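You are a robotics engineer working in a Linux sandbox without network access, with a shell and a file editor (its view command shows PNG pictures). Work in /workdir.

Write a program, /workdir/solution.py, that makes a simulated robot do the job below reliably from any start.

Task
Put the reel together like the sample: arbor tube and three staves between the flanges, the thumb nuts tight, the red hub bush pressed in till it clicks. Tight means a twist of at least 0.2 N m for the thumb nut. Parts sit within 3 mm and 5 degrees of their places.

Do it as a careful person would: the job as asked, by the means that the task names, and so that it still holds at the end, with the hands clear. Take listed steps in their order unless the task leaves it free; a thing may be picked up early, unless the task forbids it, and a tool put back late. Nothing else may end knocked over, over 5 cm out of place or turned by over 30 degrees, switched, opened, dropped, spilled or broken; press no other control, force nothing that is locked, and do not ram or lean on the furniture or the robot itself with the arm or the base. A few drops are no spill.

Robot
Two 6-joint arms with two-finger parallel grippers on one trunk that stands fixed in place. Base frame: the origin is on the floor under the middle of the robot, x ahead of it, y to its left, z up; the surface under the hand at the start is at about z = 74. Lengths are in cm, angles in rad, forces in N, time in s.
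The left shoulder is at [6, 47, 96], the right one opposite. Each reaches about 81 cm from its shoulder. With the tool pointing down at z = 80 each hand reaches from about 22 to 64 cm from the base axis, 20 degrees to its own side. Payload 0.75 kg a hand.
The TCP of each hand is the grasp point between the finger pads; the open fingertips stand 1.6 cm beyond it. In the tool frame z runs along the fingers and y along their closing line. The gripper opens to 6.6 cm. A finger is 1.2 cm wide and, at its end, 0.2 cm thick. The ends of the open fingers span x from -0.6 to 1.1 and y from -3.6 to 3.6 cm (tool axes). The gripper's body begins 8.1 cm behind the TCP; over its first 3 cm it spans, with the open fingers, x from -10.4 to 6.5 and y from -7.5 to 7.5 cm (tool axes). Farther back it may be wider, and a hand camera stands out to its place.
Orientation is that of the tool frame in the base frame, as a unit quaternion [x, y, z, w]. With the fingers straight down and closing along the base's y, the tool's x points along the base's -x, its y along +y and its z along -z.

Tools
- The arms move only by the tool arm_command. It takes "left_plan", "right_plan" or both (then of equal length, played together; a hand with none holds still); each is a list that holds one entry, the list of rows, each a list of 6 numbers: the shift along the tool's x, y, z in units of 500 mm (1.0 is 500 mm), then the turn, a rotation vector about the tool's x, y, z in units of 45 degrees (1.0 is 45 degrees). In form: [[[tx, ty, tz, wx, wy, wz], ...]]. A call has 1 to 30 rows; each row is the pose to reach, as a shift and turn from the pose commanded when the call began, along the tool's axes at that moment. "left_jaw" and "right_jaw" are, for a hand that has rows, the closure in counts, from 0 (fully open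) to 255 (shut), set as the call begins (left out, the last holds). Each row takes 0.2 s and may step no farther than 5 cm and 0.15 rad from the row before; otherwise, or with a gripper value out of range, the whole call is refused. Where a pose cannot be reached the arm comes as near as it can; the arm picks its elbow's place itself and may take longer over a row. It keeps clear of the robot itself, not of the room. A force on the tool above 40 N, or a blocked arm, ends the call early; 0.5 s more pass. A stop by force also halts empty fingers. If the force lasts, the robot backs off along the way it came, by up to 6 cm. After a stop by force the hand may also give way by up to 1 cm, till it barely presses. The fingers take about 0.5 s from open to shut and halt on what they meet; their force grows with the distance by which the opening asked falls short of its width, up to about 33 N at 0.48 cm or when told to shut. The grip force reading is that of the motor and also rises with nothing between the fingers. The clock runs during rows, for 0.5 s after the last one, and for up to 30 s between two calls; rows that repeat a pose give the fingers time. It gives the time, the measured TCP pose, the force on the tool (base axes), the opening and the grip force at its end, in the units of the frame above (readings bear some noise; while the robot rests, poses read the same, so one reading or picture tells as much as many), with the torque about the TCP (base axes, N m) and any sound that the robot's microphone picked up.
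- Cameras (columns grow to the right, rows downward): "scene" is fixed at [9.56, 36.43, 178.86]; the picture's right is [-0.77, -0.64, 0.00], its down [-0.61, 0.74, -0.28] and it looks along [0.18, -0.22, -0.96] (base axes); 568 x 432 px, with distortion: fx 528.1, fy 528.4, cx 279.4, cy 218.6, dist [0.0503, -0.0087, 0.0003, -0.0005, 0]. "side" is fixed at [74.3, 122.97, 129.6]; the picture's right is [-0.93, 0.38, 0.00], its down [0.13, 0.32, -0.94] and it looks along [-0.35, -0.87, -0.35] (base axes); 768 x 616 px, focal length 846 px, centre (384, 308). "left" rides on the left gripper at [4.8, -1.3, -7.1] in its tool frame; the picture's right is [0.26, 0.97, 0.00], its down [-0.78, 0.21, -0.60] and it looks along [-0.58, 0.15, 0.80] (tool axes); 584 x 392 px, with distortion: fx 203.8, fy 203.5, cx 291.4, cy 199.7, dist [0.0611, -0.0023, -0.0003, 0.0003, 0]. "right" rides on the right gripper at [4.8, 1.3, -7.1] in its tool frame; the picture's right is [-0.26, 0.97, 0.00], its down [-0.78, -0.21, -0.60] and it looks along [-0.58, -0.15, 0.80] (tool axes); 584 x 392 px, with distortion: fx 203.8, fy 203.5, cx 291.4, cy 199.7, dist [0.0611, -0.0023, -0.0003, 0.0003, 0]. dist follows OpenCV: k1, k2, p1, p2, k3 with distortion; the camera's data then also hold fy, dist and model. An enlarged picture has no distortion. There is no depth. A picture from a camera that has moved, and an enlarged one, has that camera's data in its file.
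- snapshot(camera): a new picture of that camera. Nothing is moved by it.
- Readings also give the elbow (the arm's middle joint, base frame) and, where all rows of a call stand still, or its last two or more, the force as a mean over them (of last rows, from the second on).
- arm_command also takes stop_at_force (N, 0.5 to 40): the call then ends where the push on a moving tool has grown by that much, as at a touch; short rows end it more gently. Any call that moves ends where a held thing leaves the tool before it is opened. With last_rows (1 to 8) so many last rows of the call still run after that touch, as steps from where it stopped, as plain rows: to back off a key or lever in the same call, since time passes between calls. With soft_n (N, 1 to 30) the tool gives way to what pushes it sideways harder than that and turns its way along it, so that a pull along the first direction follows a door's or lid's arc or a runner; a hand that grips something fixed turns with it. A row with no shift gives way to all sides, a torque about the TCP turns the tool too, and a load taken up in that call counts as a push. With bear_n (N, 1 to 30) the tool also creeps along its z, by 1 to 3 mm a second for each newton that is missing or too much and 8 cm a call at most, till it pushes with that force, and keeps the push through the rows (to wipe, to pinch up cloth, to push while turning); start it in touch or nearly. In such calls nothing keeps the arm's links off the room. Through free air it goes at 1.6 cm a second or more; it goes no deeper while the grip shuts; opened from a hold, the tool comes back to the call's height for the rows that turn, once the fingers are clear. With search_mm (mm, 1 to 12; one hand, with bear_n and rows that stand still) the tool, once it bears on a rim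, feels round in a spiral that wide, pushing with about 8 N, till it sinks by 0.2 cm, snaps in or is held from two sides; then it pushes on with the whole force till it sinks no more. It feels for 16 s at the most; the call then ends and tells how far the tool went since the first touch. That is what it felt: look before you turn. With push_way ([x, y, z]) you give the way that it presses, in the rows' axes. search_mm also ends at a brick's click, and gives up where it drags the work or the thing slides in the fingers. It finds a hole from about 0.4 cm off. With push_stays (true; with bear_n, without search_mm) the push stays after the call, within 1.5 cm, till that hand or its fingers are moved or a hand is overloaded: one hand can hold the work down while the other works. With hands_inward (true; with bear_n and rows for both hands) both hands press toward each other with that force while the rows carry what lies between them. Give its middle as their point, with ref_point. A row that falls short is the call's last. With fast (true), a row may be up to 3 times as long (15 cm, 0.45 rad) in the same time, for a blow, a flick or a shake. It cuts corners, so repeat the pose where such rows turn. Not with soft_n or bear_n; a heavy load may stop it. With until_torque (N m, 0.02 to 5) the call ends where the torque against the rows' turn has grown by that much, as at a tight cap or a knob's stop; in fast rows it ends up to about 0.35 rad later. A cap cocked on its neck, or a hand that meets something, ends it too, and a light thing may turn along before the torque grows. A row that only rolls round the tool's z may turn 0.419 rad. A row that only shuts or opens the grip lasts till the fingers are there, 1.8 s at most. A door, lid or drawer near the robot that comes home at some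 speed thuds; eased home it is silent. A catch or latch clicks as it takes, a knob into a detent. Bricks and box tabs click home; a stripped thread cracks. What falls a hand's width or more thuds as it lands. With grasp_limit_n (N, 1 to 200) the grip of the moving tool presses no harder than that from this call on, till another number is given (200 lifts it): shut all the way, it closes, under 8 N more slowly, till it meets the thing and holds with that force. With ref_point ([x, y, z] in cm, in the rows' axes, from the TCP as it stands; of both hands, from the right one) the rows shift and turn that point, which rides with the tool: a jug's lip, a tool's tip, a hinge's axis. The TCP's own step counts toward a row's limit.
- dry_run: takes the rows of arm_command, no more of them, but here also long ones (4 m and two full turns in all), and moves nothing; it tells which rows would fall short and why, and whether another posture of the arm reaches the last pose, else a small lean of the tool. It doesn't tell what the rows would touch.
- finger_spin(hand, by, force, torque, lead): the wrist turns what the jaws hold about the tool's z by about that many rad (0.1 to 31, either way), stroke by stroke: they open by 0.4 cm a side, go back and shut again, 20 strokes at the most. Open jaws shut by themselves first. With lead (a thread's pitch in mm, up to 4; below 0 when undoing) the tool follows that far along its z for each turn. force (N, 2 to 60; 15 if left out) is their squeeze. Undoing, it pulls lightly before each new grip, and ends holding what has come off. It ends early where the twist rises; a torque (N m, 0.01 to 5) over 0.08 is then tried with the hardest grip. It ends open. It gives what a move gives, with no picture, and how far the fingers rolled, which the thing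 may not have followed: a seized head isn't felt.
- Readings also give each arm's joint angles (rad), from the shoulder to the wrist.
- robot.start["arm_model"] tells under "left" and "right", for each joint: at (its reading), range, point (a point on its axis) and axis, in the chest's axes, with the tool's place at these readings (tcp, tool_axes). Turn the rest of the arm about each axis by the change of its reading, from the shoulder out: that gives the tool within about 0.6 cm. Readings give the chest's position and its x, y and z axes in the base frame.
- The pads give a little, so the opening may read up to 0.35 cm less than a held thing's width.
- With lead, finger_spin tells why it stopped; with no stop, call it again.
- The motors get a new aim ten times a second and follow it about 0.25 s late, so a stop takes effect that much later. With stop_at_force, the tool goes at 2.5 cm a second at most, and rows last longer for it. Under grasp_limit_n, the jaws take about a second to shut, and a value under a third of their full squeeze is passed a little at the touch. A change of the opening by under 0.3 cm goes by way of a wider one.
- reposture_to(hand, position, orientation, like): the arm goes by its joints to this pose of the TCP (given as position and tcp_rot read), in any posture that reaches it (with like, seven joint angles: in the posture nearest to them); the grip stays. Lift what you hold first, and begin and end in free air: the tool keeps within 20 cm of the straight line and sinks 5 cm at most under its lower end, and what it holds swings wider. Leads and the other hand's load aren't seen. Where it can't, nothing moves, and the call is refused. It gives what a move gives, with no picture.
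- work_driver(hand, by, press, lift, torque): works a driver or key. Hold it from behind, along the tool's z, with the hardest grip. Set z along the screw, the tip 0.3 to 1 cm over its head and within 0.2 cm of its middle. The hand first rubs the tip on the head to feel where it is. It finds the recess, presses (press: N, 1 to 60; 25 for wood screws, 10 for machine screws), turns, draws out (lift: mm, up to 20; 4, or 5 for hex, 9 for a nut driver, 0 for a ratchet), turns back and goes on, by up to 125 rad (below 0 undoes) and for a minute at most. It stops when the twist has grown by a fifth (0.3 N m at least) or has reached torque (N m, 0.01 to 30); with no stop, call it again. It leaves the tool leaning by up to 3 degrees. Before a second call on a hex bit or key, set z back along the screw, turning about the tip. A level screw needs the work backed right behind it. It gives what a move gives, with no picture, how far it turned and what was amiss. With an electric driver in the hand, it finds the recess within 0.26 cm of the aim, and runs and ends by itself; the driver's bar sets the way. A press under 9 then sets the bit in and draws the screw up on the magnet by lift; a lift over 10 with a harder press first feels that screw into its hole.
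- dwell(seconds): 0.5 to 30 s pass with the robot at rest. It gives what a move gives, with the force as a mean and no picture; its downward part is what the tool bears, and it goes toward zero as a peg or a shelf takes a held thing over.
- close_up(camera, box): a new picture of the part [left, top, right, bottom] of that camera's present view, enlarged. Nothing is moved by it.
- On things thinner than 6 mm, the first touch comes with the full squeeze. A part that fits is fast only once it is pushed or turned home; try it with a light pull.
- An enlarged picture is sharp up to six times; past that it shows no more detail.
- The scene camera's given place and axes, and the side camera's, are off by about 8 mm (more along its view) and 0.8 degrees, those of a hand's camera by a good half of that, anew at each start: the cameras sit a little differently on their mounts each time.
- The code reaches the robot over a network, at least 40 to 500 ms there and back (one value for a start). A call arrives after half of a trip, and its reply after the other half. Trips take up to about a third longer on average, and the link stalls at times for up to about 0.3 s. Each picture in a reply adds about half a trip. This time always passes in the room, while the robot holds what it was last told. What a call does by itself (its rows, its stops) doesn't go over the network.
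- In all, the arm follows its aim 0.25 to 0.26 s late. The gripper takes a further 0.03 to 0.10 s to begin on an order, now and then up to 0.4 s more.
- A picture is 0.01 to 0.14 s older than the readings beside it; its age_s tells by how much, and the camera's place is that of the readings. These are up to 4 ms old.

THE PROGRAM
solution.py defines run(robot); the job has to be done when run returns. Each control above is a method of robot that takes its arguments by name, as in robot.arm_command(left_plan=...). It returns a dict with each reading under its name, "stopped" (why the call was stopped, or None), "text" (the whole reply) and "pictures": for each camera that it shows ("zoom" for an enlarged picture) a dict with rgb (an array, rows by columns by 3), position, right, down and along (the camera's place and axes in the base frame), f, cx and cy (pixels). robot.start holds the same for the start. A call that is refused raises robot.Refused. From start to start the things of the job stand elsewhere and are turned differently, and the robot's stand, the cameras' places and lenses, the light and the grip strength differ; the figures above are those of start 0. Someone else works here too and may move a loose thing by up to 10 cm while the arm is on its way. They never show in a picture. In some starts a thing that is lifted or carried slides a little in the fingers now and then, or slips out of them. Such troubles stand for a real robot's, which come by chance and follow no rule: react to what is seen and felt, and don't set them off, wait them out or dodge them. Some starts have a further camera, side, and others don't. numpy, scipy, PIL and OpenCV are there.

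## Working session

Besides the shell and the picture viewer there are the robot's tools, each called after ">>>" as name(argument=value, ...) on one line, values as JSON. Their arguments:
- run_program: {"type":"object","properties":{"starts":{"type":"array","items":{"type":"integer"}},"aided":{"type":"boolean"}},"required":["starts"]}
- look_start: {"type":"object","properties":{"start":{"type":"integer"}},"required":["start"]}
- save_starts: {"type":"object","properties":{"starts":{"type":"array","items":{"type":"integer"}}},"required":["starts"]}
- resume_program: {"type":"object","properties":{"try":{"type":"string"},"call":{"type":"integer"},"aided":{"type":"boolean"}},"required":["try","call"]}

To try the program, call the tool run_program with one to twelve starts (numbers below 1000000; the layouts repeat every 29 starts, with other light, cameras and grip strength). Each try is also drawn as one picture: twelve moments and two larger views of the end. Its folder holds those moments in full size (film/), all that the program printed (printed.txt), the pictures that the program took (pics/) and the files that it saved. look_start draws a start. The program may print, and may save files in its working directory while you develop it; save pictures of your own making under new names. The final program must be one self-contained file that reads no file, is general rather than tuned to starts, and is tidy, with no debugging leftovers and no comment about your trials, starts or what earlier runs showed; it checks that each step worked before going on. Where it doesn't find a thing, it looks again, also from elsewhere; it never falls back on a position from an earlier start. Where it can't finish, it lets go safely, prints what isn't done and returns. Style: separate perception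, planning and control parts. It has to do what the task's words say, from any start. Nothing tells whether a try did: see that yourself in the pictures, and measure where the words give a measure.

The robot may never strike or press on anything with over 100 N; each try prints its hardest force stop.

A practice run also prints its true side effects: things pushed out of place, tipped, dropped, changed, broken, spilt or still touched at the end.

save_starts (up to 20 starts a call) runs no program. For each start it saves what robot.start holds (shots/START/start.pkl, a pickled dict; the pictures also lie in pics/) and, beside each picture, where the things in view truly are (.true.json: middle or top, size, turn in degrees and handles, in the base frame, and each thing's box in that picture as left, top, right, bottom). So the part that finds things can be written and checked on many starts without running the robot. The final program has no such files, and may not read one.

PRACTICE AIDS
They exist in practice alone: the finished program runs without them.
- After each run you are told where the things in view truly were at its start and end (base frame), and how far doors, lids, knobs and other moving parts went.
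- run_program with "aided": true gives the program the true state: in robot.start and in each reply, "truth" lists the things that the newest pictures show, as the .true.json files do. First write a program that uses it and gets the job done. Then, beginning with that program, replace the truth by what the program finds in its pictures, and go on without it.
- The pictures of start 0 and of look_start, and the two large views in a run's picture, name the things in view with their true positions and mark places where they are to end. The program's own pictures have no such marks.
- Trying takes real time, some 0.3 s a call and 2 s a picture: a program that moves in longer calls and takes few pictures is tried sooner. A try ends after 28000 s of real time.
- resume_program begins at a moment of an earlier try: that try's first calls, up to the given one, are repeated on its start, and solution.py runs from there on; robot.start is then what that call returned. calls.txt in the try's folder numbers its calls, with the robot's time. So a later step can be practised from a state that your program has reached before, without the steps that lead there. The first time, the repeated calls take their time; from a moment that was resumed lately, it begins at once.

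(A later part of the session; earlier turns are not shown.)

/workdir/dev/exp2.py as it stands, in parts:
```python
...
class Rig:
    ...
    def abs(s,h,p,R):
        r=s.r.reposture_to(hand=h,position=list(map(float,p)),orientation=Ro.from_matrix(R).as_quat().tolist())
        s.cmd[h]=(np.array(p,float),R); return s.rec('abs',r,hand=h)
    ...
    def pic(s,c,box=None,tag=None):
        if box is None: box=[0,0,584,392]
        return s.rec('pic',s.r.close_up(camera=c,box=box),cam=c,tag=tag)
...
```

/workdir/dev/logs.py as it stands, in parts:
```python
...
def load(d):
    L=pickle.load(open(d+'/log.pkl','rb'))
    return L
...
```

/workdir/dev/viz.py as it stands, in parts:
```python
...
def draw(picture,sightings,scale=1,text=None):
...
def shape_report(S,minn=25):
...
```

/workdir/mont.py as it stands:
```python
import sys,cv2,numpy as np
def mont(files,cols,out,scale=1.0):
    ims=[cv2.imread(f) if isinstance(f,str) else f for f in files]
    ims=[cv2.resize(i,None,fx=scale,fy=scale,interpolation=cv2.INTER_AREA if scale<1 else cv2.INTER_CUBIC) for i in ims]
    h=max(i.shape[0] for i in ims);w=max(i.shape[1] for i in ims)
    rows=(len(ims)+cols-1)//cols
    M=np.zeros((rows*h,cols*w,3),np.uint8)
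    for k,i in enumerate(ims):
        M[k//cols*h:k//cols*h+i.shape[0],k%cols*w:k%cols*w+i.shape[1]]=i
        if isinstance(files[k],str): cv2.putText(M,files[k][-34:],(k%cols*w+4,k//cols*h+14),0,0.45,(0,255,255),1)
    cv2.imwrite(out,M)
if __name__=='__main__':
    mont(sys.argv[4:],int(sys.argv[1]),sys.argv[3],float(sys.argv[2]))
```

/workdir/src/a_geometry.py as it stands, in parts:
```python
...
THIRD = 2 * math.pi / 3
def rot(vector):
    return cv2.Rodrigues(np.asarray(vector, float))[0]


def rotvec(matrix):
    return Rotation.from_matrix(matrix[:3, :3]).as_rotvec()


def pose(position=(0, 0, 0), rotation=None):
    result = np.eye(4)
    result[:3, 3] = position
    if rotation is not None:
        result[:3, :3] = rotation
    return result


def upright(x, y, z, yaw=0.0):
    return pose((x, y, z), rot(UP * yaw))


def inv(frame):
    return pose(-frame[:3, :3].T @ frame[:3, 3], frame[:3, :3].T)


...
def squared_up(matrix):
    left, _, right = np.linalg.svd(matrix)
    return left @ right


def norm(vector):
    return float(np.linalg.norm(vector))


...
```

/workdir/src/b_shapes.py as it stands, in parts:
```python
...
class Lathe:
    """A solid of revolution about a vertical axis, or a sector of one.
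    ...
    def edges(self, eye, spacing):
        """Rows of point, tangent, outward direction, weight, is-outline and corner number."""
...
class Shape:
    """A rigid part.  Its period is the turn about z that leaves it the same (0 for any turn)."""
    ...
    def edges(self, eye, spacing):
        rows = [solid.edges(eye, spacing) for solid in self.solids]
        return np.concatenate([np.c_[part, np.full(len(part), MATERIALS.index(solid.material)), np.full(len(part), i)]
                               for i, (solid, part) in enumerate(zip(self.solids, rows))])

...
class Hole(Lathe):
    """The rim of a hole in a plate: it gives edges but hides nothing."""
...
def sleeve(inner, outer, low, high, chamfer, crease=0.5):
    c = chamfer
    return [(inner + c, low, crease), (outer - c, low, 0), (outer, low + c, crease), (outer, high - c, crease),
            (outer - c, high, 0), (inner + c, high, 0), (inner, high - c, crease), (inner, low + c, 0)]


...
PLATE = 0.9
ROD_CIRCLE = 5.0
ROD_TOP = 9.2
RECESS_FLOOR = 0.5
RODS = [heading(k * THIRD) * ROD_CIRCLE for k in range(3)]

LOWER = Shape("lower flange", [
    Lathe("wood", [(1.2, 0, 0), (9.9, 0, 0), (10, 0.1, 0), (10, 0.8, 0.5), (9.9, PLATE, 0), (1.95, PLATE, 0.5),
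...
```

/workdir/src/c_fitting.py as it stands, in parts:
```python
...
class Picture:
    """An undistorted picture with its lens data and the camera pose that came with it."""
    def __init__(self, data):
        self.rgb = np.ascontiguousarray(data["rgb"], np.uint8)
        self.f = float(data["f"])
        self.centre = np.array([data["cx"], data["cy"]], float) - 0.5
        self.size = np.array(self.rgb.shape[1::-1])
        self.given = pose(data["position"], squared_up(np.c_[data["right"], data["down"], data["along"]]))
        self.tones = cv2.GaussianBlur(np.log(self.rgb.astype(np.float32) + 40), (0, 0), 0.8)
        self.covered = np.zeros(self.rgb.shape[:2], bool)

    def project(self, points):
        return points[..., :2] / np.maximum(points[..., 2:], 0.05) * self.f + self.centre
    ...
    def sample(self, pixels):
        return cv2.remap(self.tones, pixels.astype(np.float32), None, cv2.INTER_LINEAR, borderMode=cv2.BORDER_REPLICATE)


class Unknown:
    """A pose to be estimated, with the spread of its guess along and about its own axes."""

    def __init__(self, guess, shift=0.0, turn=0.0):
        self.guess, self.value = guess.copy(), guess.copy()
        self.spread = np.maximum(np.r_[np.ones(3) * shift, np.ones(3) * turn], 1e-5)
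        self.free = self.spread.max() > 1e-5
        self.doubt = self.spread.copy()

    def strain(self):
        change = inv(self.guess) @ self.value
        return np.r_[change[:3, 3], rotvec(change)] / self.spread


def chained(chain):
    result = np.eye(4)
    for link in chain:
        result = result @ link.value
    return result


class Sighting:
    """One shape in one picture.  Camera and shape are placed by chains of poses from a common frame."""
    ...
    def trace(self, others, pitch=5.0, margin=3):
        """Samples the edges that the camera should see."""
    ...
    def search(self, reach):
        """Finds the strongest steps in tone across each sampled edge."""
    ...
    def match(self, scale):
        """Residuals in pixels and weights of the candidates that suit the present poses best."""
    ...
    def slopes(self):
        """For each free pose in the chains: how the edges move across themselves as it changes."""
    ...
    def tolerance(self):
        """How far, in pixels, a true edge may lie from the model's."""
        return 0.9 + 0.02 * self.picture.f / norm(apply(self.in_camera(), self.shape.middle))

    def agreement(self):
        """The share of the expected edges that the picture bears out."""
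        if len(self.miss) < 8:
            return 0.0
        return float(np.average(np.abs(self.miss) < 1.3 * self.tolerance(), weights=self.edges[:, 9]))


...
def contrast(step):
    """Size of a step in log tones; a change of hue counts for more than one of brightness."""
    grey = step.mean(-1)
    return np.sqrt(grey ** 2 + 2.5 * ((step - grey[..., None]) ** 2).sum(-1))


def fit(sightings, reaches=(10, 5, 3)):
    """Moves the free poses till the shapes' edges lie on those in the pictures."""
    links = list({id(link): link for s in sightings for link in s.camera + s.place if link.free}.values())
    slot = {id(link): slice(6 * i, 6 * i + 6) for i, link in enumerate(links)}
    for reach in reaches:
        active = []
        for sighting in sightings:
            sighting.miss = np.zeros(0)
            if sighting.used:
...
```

View /workdir/view/b.png

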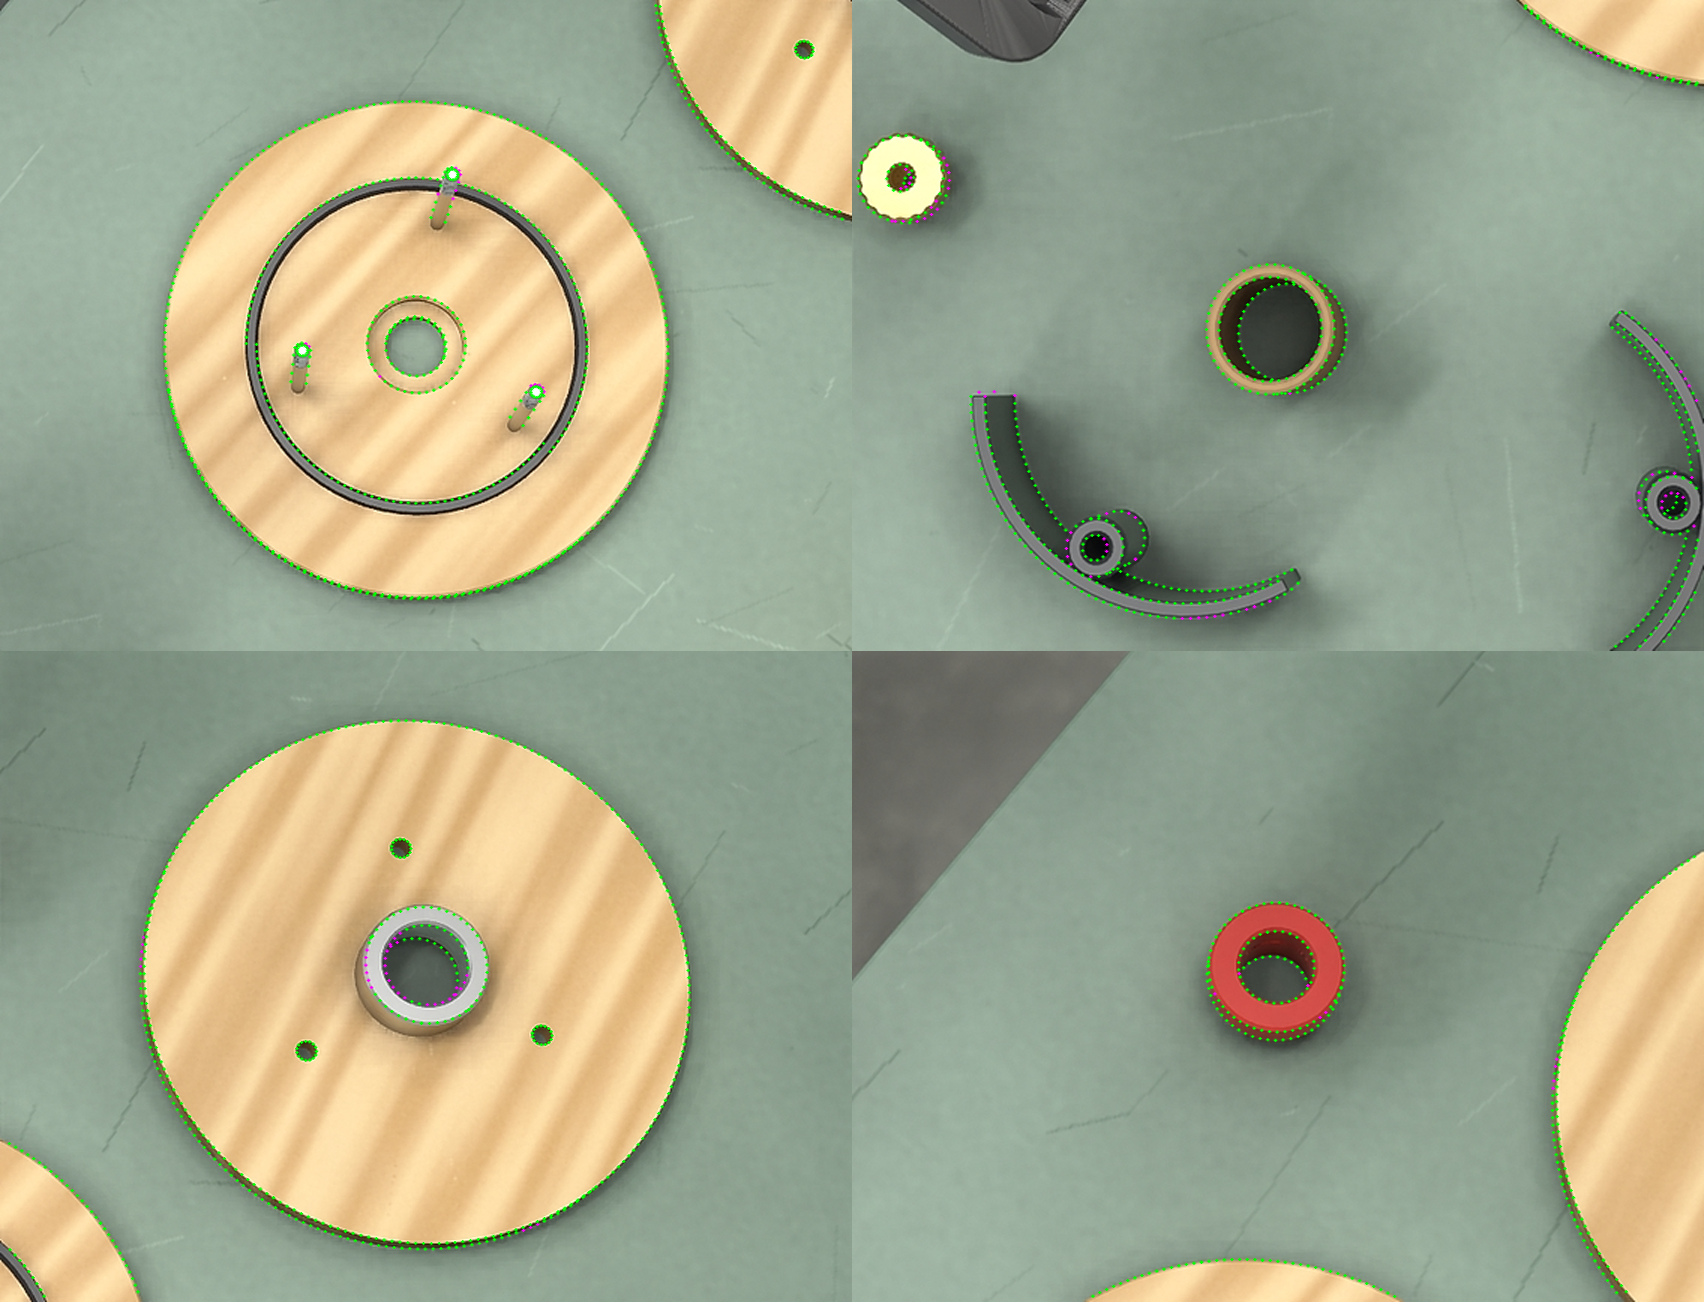

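```bash
cd /workdir; python3 - <<'E'
s=open('src/b_shapes.py').read()
i=s.index('LOWER = Shape')
s=s[:i]+'''ON_PLATE = PLATE + 0.015

LOWER = Shape("lower flange", [
    Lathe("wood", [(1.2, 0, 0), (9.9, 0, 0), (10, 0.08, 0), (10, 0.8, 0.5), (9.9, PLATE, 0), (1.95, PLATE, 0.5),
                   (1.95, RECESS_FLOOR, 0), (1.3, RECESS_FLOOR, 0), (1.2, 0.4, 0.5)]),
    Lathe("black", [(6.33, ON_PLATE, 0), (6.73, ON_PLATE, 0), (6.73, 1.18, 0), (6.33, 1.18, 0)]),
    *[Lathe("steel", [(0, ON_PLATE, 0), (0.28, ON_PLATE, 0), (0.28, 9.1, 0), (0.19, ROD_TOP, 0.5), (0, ROD_TOP, 0)], rod)
      for rod in RODS]], 10.0, ROD_TOP, THIRD)
UPPER = Shape("upper flange", [
    Lathe("wood", [(1.9, 0, 0), (10, 0, 0), (10, PLATE, 0.7), (1.9, PLATE, 0)]),
    Lathe("steel", [(1.55, ON_PLATE, 0), (2.25, ON_PLATE, 0), (2.25, 2.4, 0.5), (2.15, 2.5, 0), (1.65, 2.5, 0),
                    (1.55, 2.4, 0.5)]),
    *[Hole(0.37, PLATE, rod) for rod in RODS]], 10.0, 2.5, THIRD)
TUBE = Shape("arbor tube", [Lathe("card", sleeve(1.45, 1.8, 0, 7.3, 0.1))], 1.8, 7.3, 0)
STAVE = Shape("stave", [
    Lathe("black", [(5.8, 0.01, 0), (6.2, 0.01, 0), (6.2, 5.99, 0.7), (5.8, 5.99, 0.7)], (-ROD_CIRCLE, 0),
          math.radians(58.5)),
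    Lathe("black", sleeve(0.36, 0.85, 0, 6, 0.15))], 5.7, 6.0, 2 * math.pi)
NUT = Shape("thumb nut", [
    Lathe("brass", [(0.43, 0, 0), (0.7, 0, 0), (0.8, 0.1, 0), (0.8, 1.2, 0), (1.17, 1.2, 0), (1.275, 1.28, 0),
                    (1.275, 2.4, 0.5), (1.18, 2.5, 0), (0.43, 2.5, 0.5), (0.33, 2.4, 0), (0.33, 0.1, 0)])], 1.3, 2.5, 0)
BUSH = Shape("hub bush", [
    Lathe("red", [(1.2, 0, 0), (1.4, 0, 0), (1.5, 0.1, 0), (1.5, 1.4, 0), (2.15, 1.4, 0), (2.15, 2.3, 0.5),
                  (2.05, 2.4, 0), (1.3, 2.4, 0), (1.2, 2.3, 0.5)])], 2.15, 2.4, 0)
'''
s=s.replace("for k in range(3)]\n\nON_PLATE","for k in range(3)]\nON_PLATE")
open('src/b_shapes.py','w').write(s)
s=open('src/c_fitting.py').read()
i=s.index('def fit(')
s=s[:i]+'''def free_links(sightings):
    return list({id(link): link for s in sightings for link in s.camera + s.place if link.free}.values())


def traced(sightings, pitch=5.0):
    """Those of the sightings that are to be fitted and have edges in view."""
    for sighting in sightings:
        sighting.miss = np.zeros(0)
        if sighting.used:
            sighting.trace(sightings, pitch)
    return [sighting for sighting in sightings if sighting.used and len(sighting.edges)]


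def improve(active, links, slack):
    """One robust Gauss-Newton step on the free poses."""
    slot = {id(link): slice(6 * i, 6 * i + 6) for i, link in enumerate(links)}
    matrix, vector = np.zeros((6 * len(links),) * 2), np.zeros(6 * len(links))
    for sighting in active:
        scale = max(slack, sighting.tolerance())
        sighting.match(scale)
        rows = np.zeros((len(sighting.edges), len(vector)))
        for link, slope in sighting.slopes():
            rows[:, slot[id(link)]] += slope
        weighted = rows.T * sighting.weight / scale ** 2
        matrix += weighted @ rows
        vector += weighted @ sighting.miss
    for link in links:
        own = slot[id(link)]
        matrix[own, own] += link.stiffness
        vector[own] -= link.stiffness @ link.change()
    covariance = np.linalg.inv(matrix)
    change = covariance @ vector
    for link in links:
        own = slot[id(link)]
        link.value = link.value @ pose(change[own][:3], rot(change[own][3:]))
        link.covariance = covariance[own, own]


def fit(sightings, reaches=(10, 5, 3)):
    """Moves the free poses till the shapes' edges lie on those in the pictures."""
    links = free_links(sightings)
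    for reach in reaches:
        active = traced(sightings)
        for sighting in active:
            sighting.search(int(reach + sighting.tolerance()))
        for share in (0.6, 0.45, 0.3, 0.22, 0.15) if links else ():
            improve(active, links, share * reach)
        for sighting in active:
            sighting.match(sighting.tolerance())


def support(sightings):
    """The share of all the sightings' edges that the pictures bear out."""
    counts = np.array([len(sighting.miss) for sighting in sightings])
    return float(counts @ [sighting.agreement() for sighting in sightings] / (counts.sum() + 10))


def best_shifts(active, radius, count):
    """Scores and pixel shifts at which the traced edges of one picture meet the most edges."""
    maps, pad = active[0].picture.edge_maps()
    pixels, across = (np.concatenate([getattr(s, name) for s in active]) for name in ("pixels", "across"))
    weights = np.concatenate([s.edges[:, 9] for s in active])
    directions = np.rint(np.arctan2(across[:, 1], across[:, 0]) / math.pi * len(maps)).astype(int) % len(maps)
    half = int(min(radius / 2, pad - 1))
    score = np.zeros((2 * half + 1,) * 2, np.float32)
    for (column, row), direction, weight in zip(np.rint(pixels / 2).astype(int) + pad, directions, weights):
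        score += np.float32(weight) * maps[direction][row - half:row + half + 1, column - half:column + half + 1]
    score /= weights.sum() + 5
    found = []
    for _ in range(count):
        row, column = np.unravel_index(score.argmax(), score.shape)
        found.append((float(score[row, column]), 2.0 * np.array([column - half, row - half])))
        score[max(row - 3, 0):row + 4, max(column - 3, 0):column + 4] = -1
    return found


def slide(active, links, shift):
    """Changes the free poses so that the traced edges move by a shift in pixels."""
    for sighting in active:
        sighting.where, sighting.worth = (sighting.across @ shift)[:, None], np.ones((len(sighting.edges), 1))
    for slack in (max(norm(shift), 4), max(norm(shift) / 3, 4), 4):
        improve(active, links, slack)


def seek(sightings, radius, reaches=(9, 5, 3), enough=0.75):
    """Fits sightings in one picture from a rough guess: tries the best shifts within a radius in pixels."""
    links = free_links(sightings)
    start = [link.value for link in links]
    active = traced(sightings)
    if not active:
        return 0.0
    best = (-1.0, start)
    for shift in [shift for _, shift in best_shifts(active, radius, 3)] + [np.zeros(2)]:
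        for link, value in zip(links, start):
            link.value = value
        slide(traced(sightings), links, shift)
        fit(sightings, reaches)
        if support(sightings) > best[0]:
            best = (support(sightings), [link.value for link in links])
        if best[0] > enough:
            break
    for link, value in zip(links, best[1]):
        link.value = value
    fit(sightings, reaches[-2:])
    return support(sightings)
'''
a=s.index('class Unknown'); b=s.index('def chained')
s=s[:a]+'''class Unknown:
    """A pose to be estimated, with the spread of its guess along and about its own axes."""

    def __init__(self, guess, shift=0.0, turn=0.0, covariance=0.0):
        self.guess, self.value = guess.copy(), guess.copy()
        self.covariance = np.diag(np.r_[np.ones(3) * shift, np.ones(3) * turn] ** 2 + 1e-10) + covariance
        self.stiffness = np.linalg.inv(self.covariance)
        self.free = self.covariance.max() > 1e-9

    def change(self):
        change = inv(self.guess) @ self.value
        return np.r_[change[:3, 3], rotvec(change)]

    def doubt(self):
        return np.sqrt(np.diag(self.covariance))


'''+s[b:]
s=s.replace('''        self.covered = np.zeros(self.rgb.shape[:2], bool)
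''','''        self.covered = np.zeros(self.rgb.shape[:2], bool)
        self._edge_maps = None
''')
s=s.replace('''borderMode=cv2.BORDER_REPLICATE)
''','''borderMode=cv2.BORDER_REPLICATE)

    def edge_maps(self, pad=120):
        """Padded half-size maps of nearness to an edge, one for each of twelve directions."""
        if self._edge_maps is None:
            right, down = (cv2.Sobel(self.tones, -1, *order) / 8 for order in ((1, 0), (0, 1)))
            steps = [contrast(right * math.cos(k * math.pi / 12) + down * math.sin(k * math.pi / 12)) for k in range(12)]
            self._edge_maps = []
            for k in range(12):
                size = np.maximum(steps[k] - 1.5 * steps[k - 6] - 0.012, 0) * ~self.covered
                near = cv2.GaussianBlur(cv2.dilate(size / (size + 0.04), np.ones((3, 3))), (0, 0), 1.5)
                self._edge_maps.append(np.pad(near[::2, ::2], pad))
        return self._edge_maps, pad
''')
open('src/c_fitting.py','w').write(s)
E
cat > dev/cam1.py <<'E'
from viz import *; from c_fitting import *; from logs import *; from kin0 import Kin,q6
SH={'lower':LOWER,'arbor':TUBE,'upper':UPPER,'barre':STAVE,'hub b':BUSH,'thumb':NUT}
def bodies(truth):
    B=[]
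    for t in truth:
        if t['name'][:5] not in SH: continue
        sh=SH[t['name'][:5]]; T=upright(*t['centre'][:2],74,np.radians(t['yaw']))
        if sh is STAVE: T=T@pose((0.4,0,0))
        if sh in(LOWER,UPPER): T=T@upright(0,0,0,np.pi/2)
        B.append((sh,Unknown(T,[0.04,0.04,0],[0,0,0.006])))
    return B
if __name__=='__main__':
    d=sys.argv[1]; L=load(d); B=bodies(L[0]['rep']['truth']); out=[]; ims=[]; allS=[]
    for sh,u in B: u.free=False
    for h in('right','left'):
        E=[e for e in L if e['kind']=='pic' and e['cam']==h and e['tag'] in('hyst','roll','tour')]
        dark=np.mean([pic(e)['rgb'].max(2)<70 for e in E if e['tag']!='hyst'],0)>0.75
        cov=cv2.dilate(dark.astype(np.uint8),np.ones((7,7)))>0
        for e in E:
            p=Picture(pic(e)); p.covered=cov
            c=Unknown(p.given,1.5,0.08); S=[Sighting(p,[c],sh,[u]) for sh,u in B]
            s=seek(S,50,(12,8,5,3))
            for x in S: x.used=x.shape is LOWER
            fit(S,(3,))
            out.append(dict(h=h,tag=e['tag'],given=p.given,true=c.value,sup=s,doubt=c.doubt(),q=q6(e['read'],h),cmd=e['cmd'][h],F=e['read'][h+'_wrist_force']))
            if e['tag']!='hyst' : 
                ims.append(draw(p,S,1,'%.2f'%s))
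                if s>0.6: allS+=S
        print(h,np.array([o['sup'] for o in out if o['h']==h]).round(2))
    pickle.dump((L[0]['rep']['arm_model'],out),open(d+'/cams.pkl','wb'))
    mont(ims[1::8],3,'view/a.png')
    shape_report([s for s in allS if s.shape is LOWER])
E
time python3 dev/cam1.py runs/007_start17
```

```text
right [0.92 0.92 0.93 0.93 0.92 0.93 0.92 0.93 0.94 0.93 0.93 0.93 0.92 0.93 0.93 0.93 0.92 0.91 0.92 0.92 0.91 0.93 0.92 0.92 0.92 0.93 0.92 0.91 0.93 0.93 0.93 0.91 0.92 0.92 0.91 0.93 0.93 0.93 0.93 0.93 0.92 0.93 0.92
 0.93 0.92 0.91 0.91 0.93 0.92 0.94 0.93 0.93 0.93 0.93 0.92 0.93 0.92 0.93 0.92 0.92 0.92 0.93 0.93 0.91 0.9  0.88 0.88 0.91 0.92 0.96 0.94 0.95 0.9  0.94 0.93 0.87 0.89 0.83 0.89 0.95 0.92 0.94 0.91 0.93 0.9  0.91]
left [0.84 0.86 0.93 0.88 0.87 0.87 0.93 0.94 0.92 0.94 0.94 0.87 0.86 0.85 0.82 0.89 0.89 0.87 0.93 0.93 0.86 0.89 0.86]
('lower flange', 0, 0) 368 [1.2 0. ] d [0.015 0.177 0.   ] sd [0.008 0.028] rms 0.49
('lower flange', 0, 2) 443 [10.    0.08] d [-0.05   0.016  0.   ] sd [0.006 0.022] rms 0.29
('lower flange', 0, 3) 3977 [10.   0.8] d [-0.004  0.05   0.   ] sd [0.002 0.005] rms 0.07
('lower flange', 0, 4) 352 [9.9 0.9] d [0.026 0.018 0.   ] sd [0.033 0.028] rms 0.05
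('lower flange', 0, 5) 1091 [1.95 0.9 ] d [-0.014 -0.041  0.   ] sd [0.003 0.011] rms 0.36
('lower flange', 0, 8) 683 [1.2 0.4] d [-0.026  0.039  0.   ] sd [0.004 0.012] rms 0.10
('lower flange', 0, 102) 31 [10.    0.08] d [ 0.004 -0.     0.   ] sd [0.016 0.05 ] rms 0.09
('lower flange', 1, 0) 2403 [6.33  0.915] d [-0.048  0.051  0.   ] sd [0.003 0.008] rms 0.08
('lower flange', 1, 1) 724 [6.73  0.915] d [0.064 0.042 0.   ] sd [0.004 0.019] rms 0.10
('lower flange', 1, 2) 2624 [6.73 1.18] d [ 0.037 -0.14   0.   ] sd [0.003 0.007] rms 0.19
('lower flange', 1, 3) 765 [6.33 1.18] d [-0.057 -0.181  0.   ] sd [0.004 0.019] rms 0.14
('lower flange', 1, 101) 64 [6.73  0.915] d [ 0.057 -0.     0.   ] sd [0.01 0.05] rms 0.07
('lower flange', 2, 1) 712 [0.28  0.915] d [-0.027  0.036 -0.006] sd [0.006 0.017] rms 0.15
('lower flange', 2, 2) 433 [0.28 9.1 ] d [-0.019  0.015  0.011] sd [0.006 0.015] rms 0.27
('lower flange', 2, 3) 1097 [0.19 9.2 ] d [-0.004  0.05  -0.005] sd [0.002 0.005] rms 0.37
('lower flange', 2, 101) 1567 [0.28  0.915] d [-0.006  0.     0.005] sd [0.002 0.05 ] rms 0.16
real	0m52.143s
user	0m50.771s
sys	0m0.987s
```

View /workdir/view/a.png

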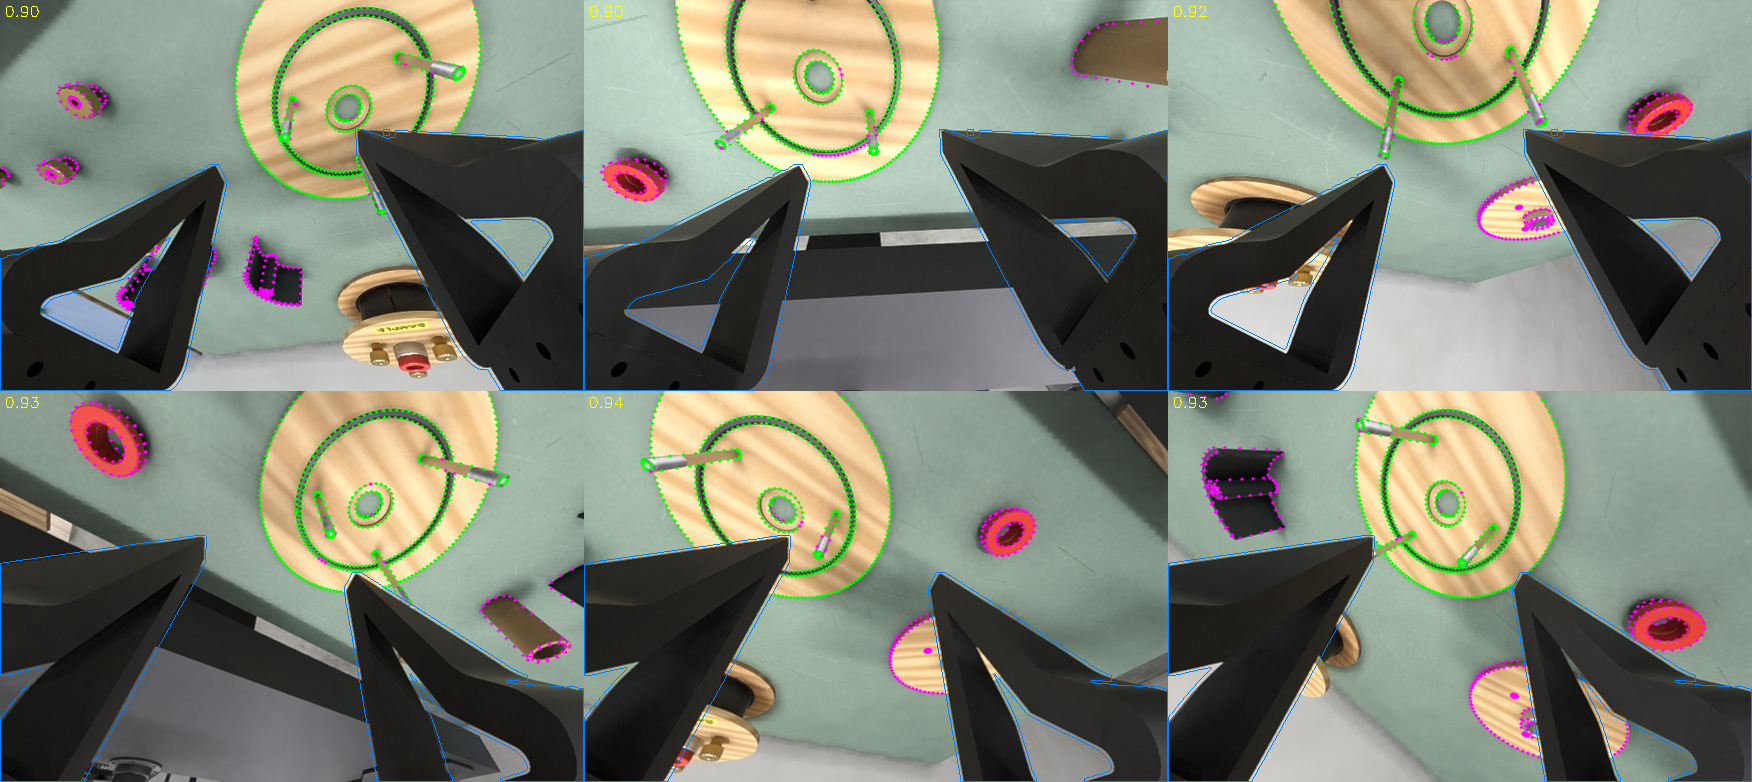

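```bash
cd /workdir; cat > dev/cam2.py <<'E'
from viz import *; from c_fitting import *; from kin0 import Kin; import pickle
from scipy.optimize import least_squares
def nominal(h):
    s=1 if h=='right' else -1
    return pose((4.8,1.27*s,-7.12),squared_up(np.c_[[-0.256*s,0.9667,0],[-0.7755,-0.2054*s,-0.597],[-0.577,-0.153*s,0.8023]]))
def calib(d,verbose=True):
  M,out=pickle.load(open(d+'/cams.pkl','rb')); res={}
  for h in('right','left'):
    K=Kin(M[h]); O=[o for o in out if o['h']==h and o['sup']>0.7 and o['doubt'][:3].max()<0.2]; N=nominal(h)
    Q=[]
    for o in O:
        T=o['given']@inv(N); q=K.ik(T[:3,3],T[:3,:3],o['q']); Q.append(q if abs(q-o['q']).max()<0.02 else o['q'])
    def feats(q):
        p,R,P,A=K.fk(q,True); m=[(P[1]+P[2])/2,P[2],P[3],P[4],P[5]]; w=[0.4,0.6,0.4,0.2,0.7]; first=[0,0,2,4,4,5]
        return np.array([sum(w[k]*np.cross(m[k]-P[j],[0,0,-0.098])@A[j] for k in range(first[j],5)) for j in range(6)])
    G=[feats(q) for q in Q]
    def f(x):
        X=pose(x[:3])@N@pose((0,0,0),rot(x[3:6])); r=[]
        for o,q,g in zip(O,Q,G):
            p,R=K.fk(q+x[6:12]+x[12:18]*g); e=gap(o['true'],pose(p+x[18:21],R)@X); r.append(e*[1,1,1,20,20,20]*(0.3 if o['tag']=='hyst' else 1))
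        return np.r_[np.concatenate(r),x[12:18]*1,x[18:21]*0.1,x[3:6]*5]
    s=least_squares(f,np.zeros(21),loss='soft_l1',f_scale=0.1); x=s.x
    X=pose(x[:3])@N@pose((0,0,0),rot(x[3:6])); res[h]=X
    print(h,'mount',x[:6],'off',(x[6:12]*1000).round(),'flex',(x[12:18]*1000).round(1),'base',x[18:21],'rms',np.sqrt((s.fun[:6*len(O)].reshape(-1,6)**2).mean(0)))
    if verbose:
      for i,(o,q,g) in enumerate(zip(O,Q,G)):
        T=o['true']@inv(X); p,R=K.fk(q+x[6:12]+x[12:18]*g); e=gap(T,pose(p+x[18:21],R)); e0=gap(T,o['given']@inv(N))
        qt=K.ik(T[:3,3]-x[18:21],T[:3,:3],q); qc=K.ik(*o['cmd'],q)
        if o['tag']!='hyst' or i%3==0: print(o['tag'],'raw',e0[:3].round(2),(e0[3:]*1000).round().astype(int),'res',e[:3].round(2),(e[3:]*1000).round().astype(int),'dq',((qt-q-x[6:12]-x[12:18]*g)*1000).round().astype(int),'lag',((q-qc)*1000).round().astype(int))
  return res
if __name__=='__main__': calib(sys.argv[1],len(sys.argv)<3)
E
python3 dev/cam2.py runs/007_start17 | sed 's/  */ /g; s/\[ /[/g'
```

```text
right mount [-0.276 0.147 -0.285 -0. -0.001 -0.001] off [15. 17. -11. -33. 11. 4.] flex [-0. -0.5 1.3 3.1 1.2 -0. ] base [0.294 -0.08 0.491] rms [0.015 0.013 0.017 0.014 0.013 0.017]
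hyst raw [0.11 -0.13 0.01] [-32 -18 21] res [-0.02 -0. -0.01] [0 -1 -1] dq [1 -1 2 -1 -2 2] lag [-5 9 18 1 -6 7]
hyst raw [0.13 -0.11 -0. ] [-32 -17 21] res [-0. 0.01 -0.02] [1 -1 0] dq [0 0 1 0 -2 1] lag [-5 5 24 1 -8 7]
hyst raw [0.12 -0.12 0.01] [-31 -18 21] res [-0. 0. 0.01] [1 -1 0] dq [0 -1 1 0 -1 0] lag [-5 22 7 1 -7 7]
hyst raw [0.14 -0.12 0.02] [-32 -17 21] res [0.01 0.01 -0. ] [0 0 -1] dq [0 1 -1 0 0 1] lag [-4 34 5 1 -3 4]
hyst raw [0.15 -0.11 0.02] [-33 -16 24] res [0.01 0.02 -0.01] [-1 0 1] dq [0 2 -3 0 2 -1] lag [-4 32 8 0 -3 4]
hyst raw [0.14 -0.12 0.01] [-32 -17 22] res [-0. 0. -0.01] [0 -1 0] dq [0 0 1 0 -1 1] lag [-7 11 25 1 -6 -4]
hyst raw [0.14 -0.13 0.03] [-31 -17 21] res [0. 0. 0.] [0 0 -1] dq [0 0 0 0 0 1] lag [-5 11 23 1 -6 -4]
hyst raw [0.15 -0.13 0.03] [-32 -17 23] res [0.01 -0. 0.01] [0 1 1] dq [0 0 -1 0 1 -1] lag [5 12 19 1 -4 7]
hyst raw [0.13 -0.12 0.01] [-32 -18 22] res [-0.01 0. -0.01] [0 0 0] dq [0 0 0 0 -1 1] lag [4 12 17 1 -3 6]
hyst raw [0.14 -0.13 0.01] [-32 -17 22] res [0. -0.01 -0.01] [0 0 0] dq [0 0 1 0 -1 0] lag [-8 13 16 0 -5 -5]
hyst raw [0.12 -0.13 0.03] [-33 -17 22] res [-0.02 -0. 0.01] [-1 -1 0] dq [1 -1 1 -1 0 1] lag [-7 19 17 0 -3 -4]
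hyst raw [0.14 -0.13 0.02] [-32 -17 21] res [-0.01 -0.01 -0.01] [0 0 0] dq [0 -1 1 0 -1 0] lag [-6 24 17 1 -2 -2]
hyst raw [0.12 -0.1 0.02] [-33 -17 22] res [-0.02 0.02 0. ] [0 0 0] dq [1 0 -1 -1 0 0] lag [-6 18 7 1 -2 -3]
hyst raw [0.15 -0.11 0.02] [-32 -17 21] res [0.01 0.01 0.01] [0 0 0] dq [0 0 0 0 0 1] lag [-5 11 7 0 -3 -2]
hyst raw [0.12 -0.11 0.02] [-32 -17 23] res [-0.01 0.02 0.01] [0 -1 1] dq [1 0 -1 -1 0 0] lag [3 12 17 0 -7 5]
hyst raw [0.13 -0.12 0.02] [-32 -17 22] res [-0. 0.01 0.01] [0 -1 0] dq [1 0 0 -1 0 1] lag [-4 13 13 3 3 -9]
hyst raw [0.14 -0.11 0.02] [-32 -17 22] res [-0. 0.02 0. ] [-1 0 0] dq [0 1 -1 0 1 0] lag [1 13 13 0 -6 3]
hyst raw [0.16 -0.13 0.03] [-32 -18 21] res [0.01 -0. 0. ] [0 -1 0] dq [0 0 0 -1 0 1] lag [1 13 13 -1 2 3]
hyst raw [0.14 -0.13 0.01] [-32 -18 23] res [0.01 0. -0.01] [0 -1 0] dq [0 0 0 -1 -1 1] lag [1 37 -3 0 8 3]
hyst raw [0.13 -0.12 0.03] [-32 -18 22] res [-0.01 0.01 0.01] [0 -1 0] dq [1 0 0 -1 0 1] lag [0 23 16 0 0 8]
hyst raw [0.14 -0.12 0.02] [-32 -17 22] res [-0. 0. -0.] [0 0 0] dq [0 0 0 0 0 1] lag [0 22 15 -1 1 -4]
roll raw [0.14 -0.14 0.02] [-32 -17 22] res [0.01 -0.01 -0. ] [0 0 0] dq [0 0 1 0 -1 0] lag [0 22 14 2 -6 -7]
roll raw [0.13 -0.15 0.01] [-32 -17 24] res [-0. -0.02 -0.01] [0 -1 2] dq [0 -1 2 -1 -1 -1] lag [0 21 14 3 -3 -8]
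roll raw [0.17 -0.12 0.03] [-32 -14 18] res [0.03 0.01 0.01] [0 3 -5] dq [-1 2 -3 3 3 2] lag [0 21 14 2 -10 -9]
roll raw [0.12 -0.12 0.01] [-32 -18 23] res [-0.02 0. -0.01] [0 -2 1] dq [1 -1 2 -1 -2 1] lag [0 21 14 0 -6 -10]
roll raw [0.11 -0.12 0. ] [-31 -18 22] res [-0.03 0.01 -0.02] [0 -1 0] dq [1 -1 2 -1 -2 1] lag [-1 21 13 0 1 3]
roll raw [0.14 -0.13 0. ] [-32 -17 22] res [0.01 -0. -0.02] [0 -1 0] dq [0 0 1 -1 -1 0] lag [0 20 13 2 -5 6]
roll raw [0.16 -0.11 0.05] [-32 -16 21] res [0.02 0.02 0.02] [0 1 -1] dq [0 1 -3 0 2 0] lag [-1 20 14 0 -3 4]
roll raw [0.12 -0.16 0.02] [-31 -17 21] res [-0.01 -0.03 0. ] [1 0 -1] dq [0 -2 3 0 -2 1] lag [-1 21 11 -2 0 6]
roll raw [0.13 -0.11 0.01] [-32 -16 21] res [-0.01 0.01 -0.01] [0 1 -1] dq [0 1 0 1 0 1] lag [-1 20 11 -1 -4 7]
roll raw [0.12 -0.13 0.02] [-33 -17 24] res [-0.01 -0. -0. ] [-1 0 2] dq [1 0 0 -1 0 -1] lag [-1 21 10 -1 -4 8]
roll raw [0.12 -0.14 0.02] [-31 -17 21] res [-0.01 -0.01 -0. ] [1 0 -2] dq [0 -1 2 1 -2 1] lag [-1 20 12 1 -7 -12]
roll raw [0.12 -0.13 0.02] [-32 -18 23] res [-0.02 -0. -0. ] [0 -1 1] dq [1 -1 1 -1 -1 0] lag [-1 19 12 -2 -2 -2]
tour raw [0.23 -0.15 0.14] [-34 -14 30] res [-0.01 -0.01 0.03] [-3 0 2] dq [1 1 -2 -2 4 0] lag [-1 23 11 -1 -7 -2]
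tour raw [0.17 -0.11 0.13] [-36 -9 30] res [-0.01 0. 0.05] [-3 -2 2] dq [2 -1 0 -4 2 2] lag [0 3 22 -2 -3 1]
tour raw [0.08 -0.12 0.03] [-31 -18 17] res [0.02 0.01 0.05] [1 0 0] dq [0 0 -1 1 0 -1] lag [-5 10 21 2 -4 -8]
tour raw [-0.05 0. -0.13] [-30 -12 28] res [0.02 -0.01 -0.02] [1 2 3] dq [-2 0 0 5 -1 -7] lag [-5 38 -2 4 5 -6]
tour raw [-0.03 -0.03 -0.14] [-28 -13 29] res [0.02 -0.05 -0.06] [2 0 1] dq [-2 -1 4 3 -6 -4] lag [-4 31 6 -2 -3 10]
tour raw [0.02 -0.16 -0.2 ] [-34 -13 24] res [0.01 0.04 -0.03] [1 0 0] dq [0 2 -2 0 0 0] lag [2 3 25 -3 -3 -3]
tour raw [0.22 -0.03 0.19] [-27 -20 15] res [0.05 -0.03 -0.01] [2 2 -3] dq [-2 0 0 3 0 0] lag [-9 5 23 5 -8 -7]
tour raw [0.15 -0.14 0.07] [-32 -20 20] res [-0.01 0.01 0.01] [1 -1 1] dq [1 -1 1 -1 -2 0] lag [3 10 18 -3 -6 -2]
tour raw [0.25 -0.08 0.13] [-35 -15 16] res [-0.01 0.01 0.06] [-1 2 0] dq [0 2 -4 1 5 0] lag [1 30 3 -1 -1 1]
left mount [0.3 0.392 0.514 -0.006 0.006 0.004] off [-6. 2. -23. 22. -5. 48.] flex [-0. -0.1 4.5 3.4 -2.8 -0. ] base [-0.322 -0.001 0.04 ] rms [0.029 0.026 0.038 0.029 0.023 0.048]
roll raw [-0.22 -0.36 0.22] [-22 11 61] res [0.01 -0.01 0.03] [-1 0 0] dq [0 -1 0 1 -1 0] lag [-6 10 12 -1 0 4]
roll raw [-0.23 -0.34 0.22] [-20 11 61] res [0. 0.01 0.03] [0 1 0] dq [0 0 -1 1 1 -1] lag [-6 11 11 -2 2 3]
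roll raw [-0.2 -0.34 0.2 ] [-21 12 62] res [0.03 -0. 0. ] [-1 1 1] dq [-1 0 -1 2 0 -1] lag [-5 11 11 -3 -4 9]
roll raw [-0.23 -0.37 0.17] [-20 11 61] res [-0. -0.02 -0.02] [0 0 0] dq [0 1 -1 0 0 0] lag [-5 12 11 -3 -3 7]
roll raw [-0.24 -0.35 0.18] [-21 11 62] res [-0.01 -0.01 -0.01] [-1 0 1] dq [0 0 1 1 -1 1] lag [-5 11 13 -2 2 -6]
roll raw [-0.25 -0.36 0.27] [-18 11 61] res [-0.02 -0.01 0.08] [2 1 0] dq [0 0 -4 0 5 1] lag [-4 13 11 -1 6 -7]
roll raw [-0.23 -0.36 0.19] [-18 9 60] res [-0. -0.01 0. ] [2 -2 -1] dq [1 1 -2 -2 1 1] lag [-3 12 12 -2 6 -5]
roll raw [-0.23 -0.33 0.15] [-20 10 59] res [-0. 0.01 -0.04] [0 -1 -2] dq [0 -1 2 -1 -2 -2] lag [-4 13 10 -3 -1 -8]
roll raw [-0.24 -0.32 0.16] [-21 10 61] res [-0.01 0.02 -0.04] [-1 -1 0] dq [0 -1 3 0 -3 0] lag [-3 13 9 -2 2 -8]
roll raw [-0.26 -0.3 0.12] [-24 14 70] res [-0.03 0.04 -0.07] [-4 3 9] dq [-2 -2 7 5 -7 5] lag [-3 13 10 -1 4 -4]
roll raw [-0.22 -0.32 0.15] [-20 10 58] res [0.01 0.02 -0.04] [0 -1 -3] dq [0 -1 2 0 -3 -3] lag [-3 13 10 -1 4 6]
roll raw [-0.21 -0.35 0.24] [-19 11 61] res [0.01 -0.01 0.05] [1 1 0] dq [0 1 -3 0 4 0] lag [-3 14 9 0 1 0]
tour raw [-0.23 -0.4 0.24] [-18 11 61] res [-0.02 0.03 0.03] [2 2 -4] dq [0 0 -1 1 4 -5] lag [-3 23 1 -2 8 1]
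tour raw [-0.36 -0.47 0.26] [-18 13 63] res [-0.07 -0.03 0.05] [0 0 -1] dq [2 -1 0 0 1 1] lag [-8 12 9 0 4 -9]
tour raw [-0.22 -0.3 0.19] [-21 10 58] res [0.02 -0.01 0.01] [-1 -1 1] dq [0 -1 1 -1 -2 0] lag [2 8 21 -3 -2 7]
tour raw [-0.13 -0.3 0.25] [-30 25 59] res [-0.02 -0.04 -0. ] [-1 -1 -1] dq [1 0 1 0 -2 0] lag [2 35 2 -1 5 2]
tour raw [-0.13 -0.3 0.23] [-29 25 60] res [-0.05 -0.01 -0.05] [0 0 -1] dq [1 0 1 1 -2 -1] lag [1 30 3 2 2 -13]
tour raw [-0.25 -0.29 0.08] [-32 6 60] res [0.06 -0.02 0.03] [-2 -1 3] dq [-1 1 -2 0 0 2] lag [-5 5 21 4 -1 -5]
tour raw [-0.16 -0.34 0.26] [-8 15 59] res [-0.02 0.01 -0.03] [1 0 0] dq [0 0 1 -1 -1 1] lag [6 10 13 -8 3 5]
tour raw [-0.23 -0.34 0.18] [-16 4 58] res [0.03 -0.02 0.02] [0 1 1] dq [-1 1 -3 1 2 0] lag [-8 15 8 0 -1 1]
```

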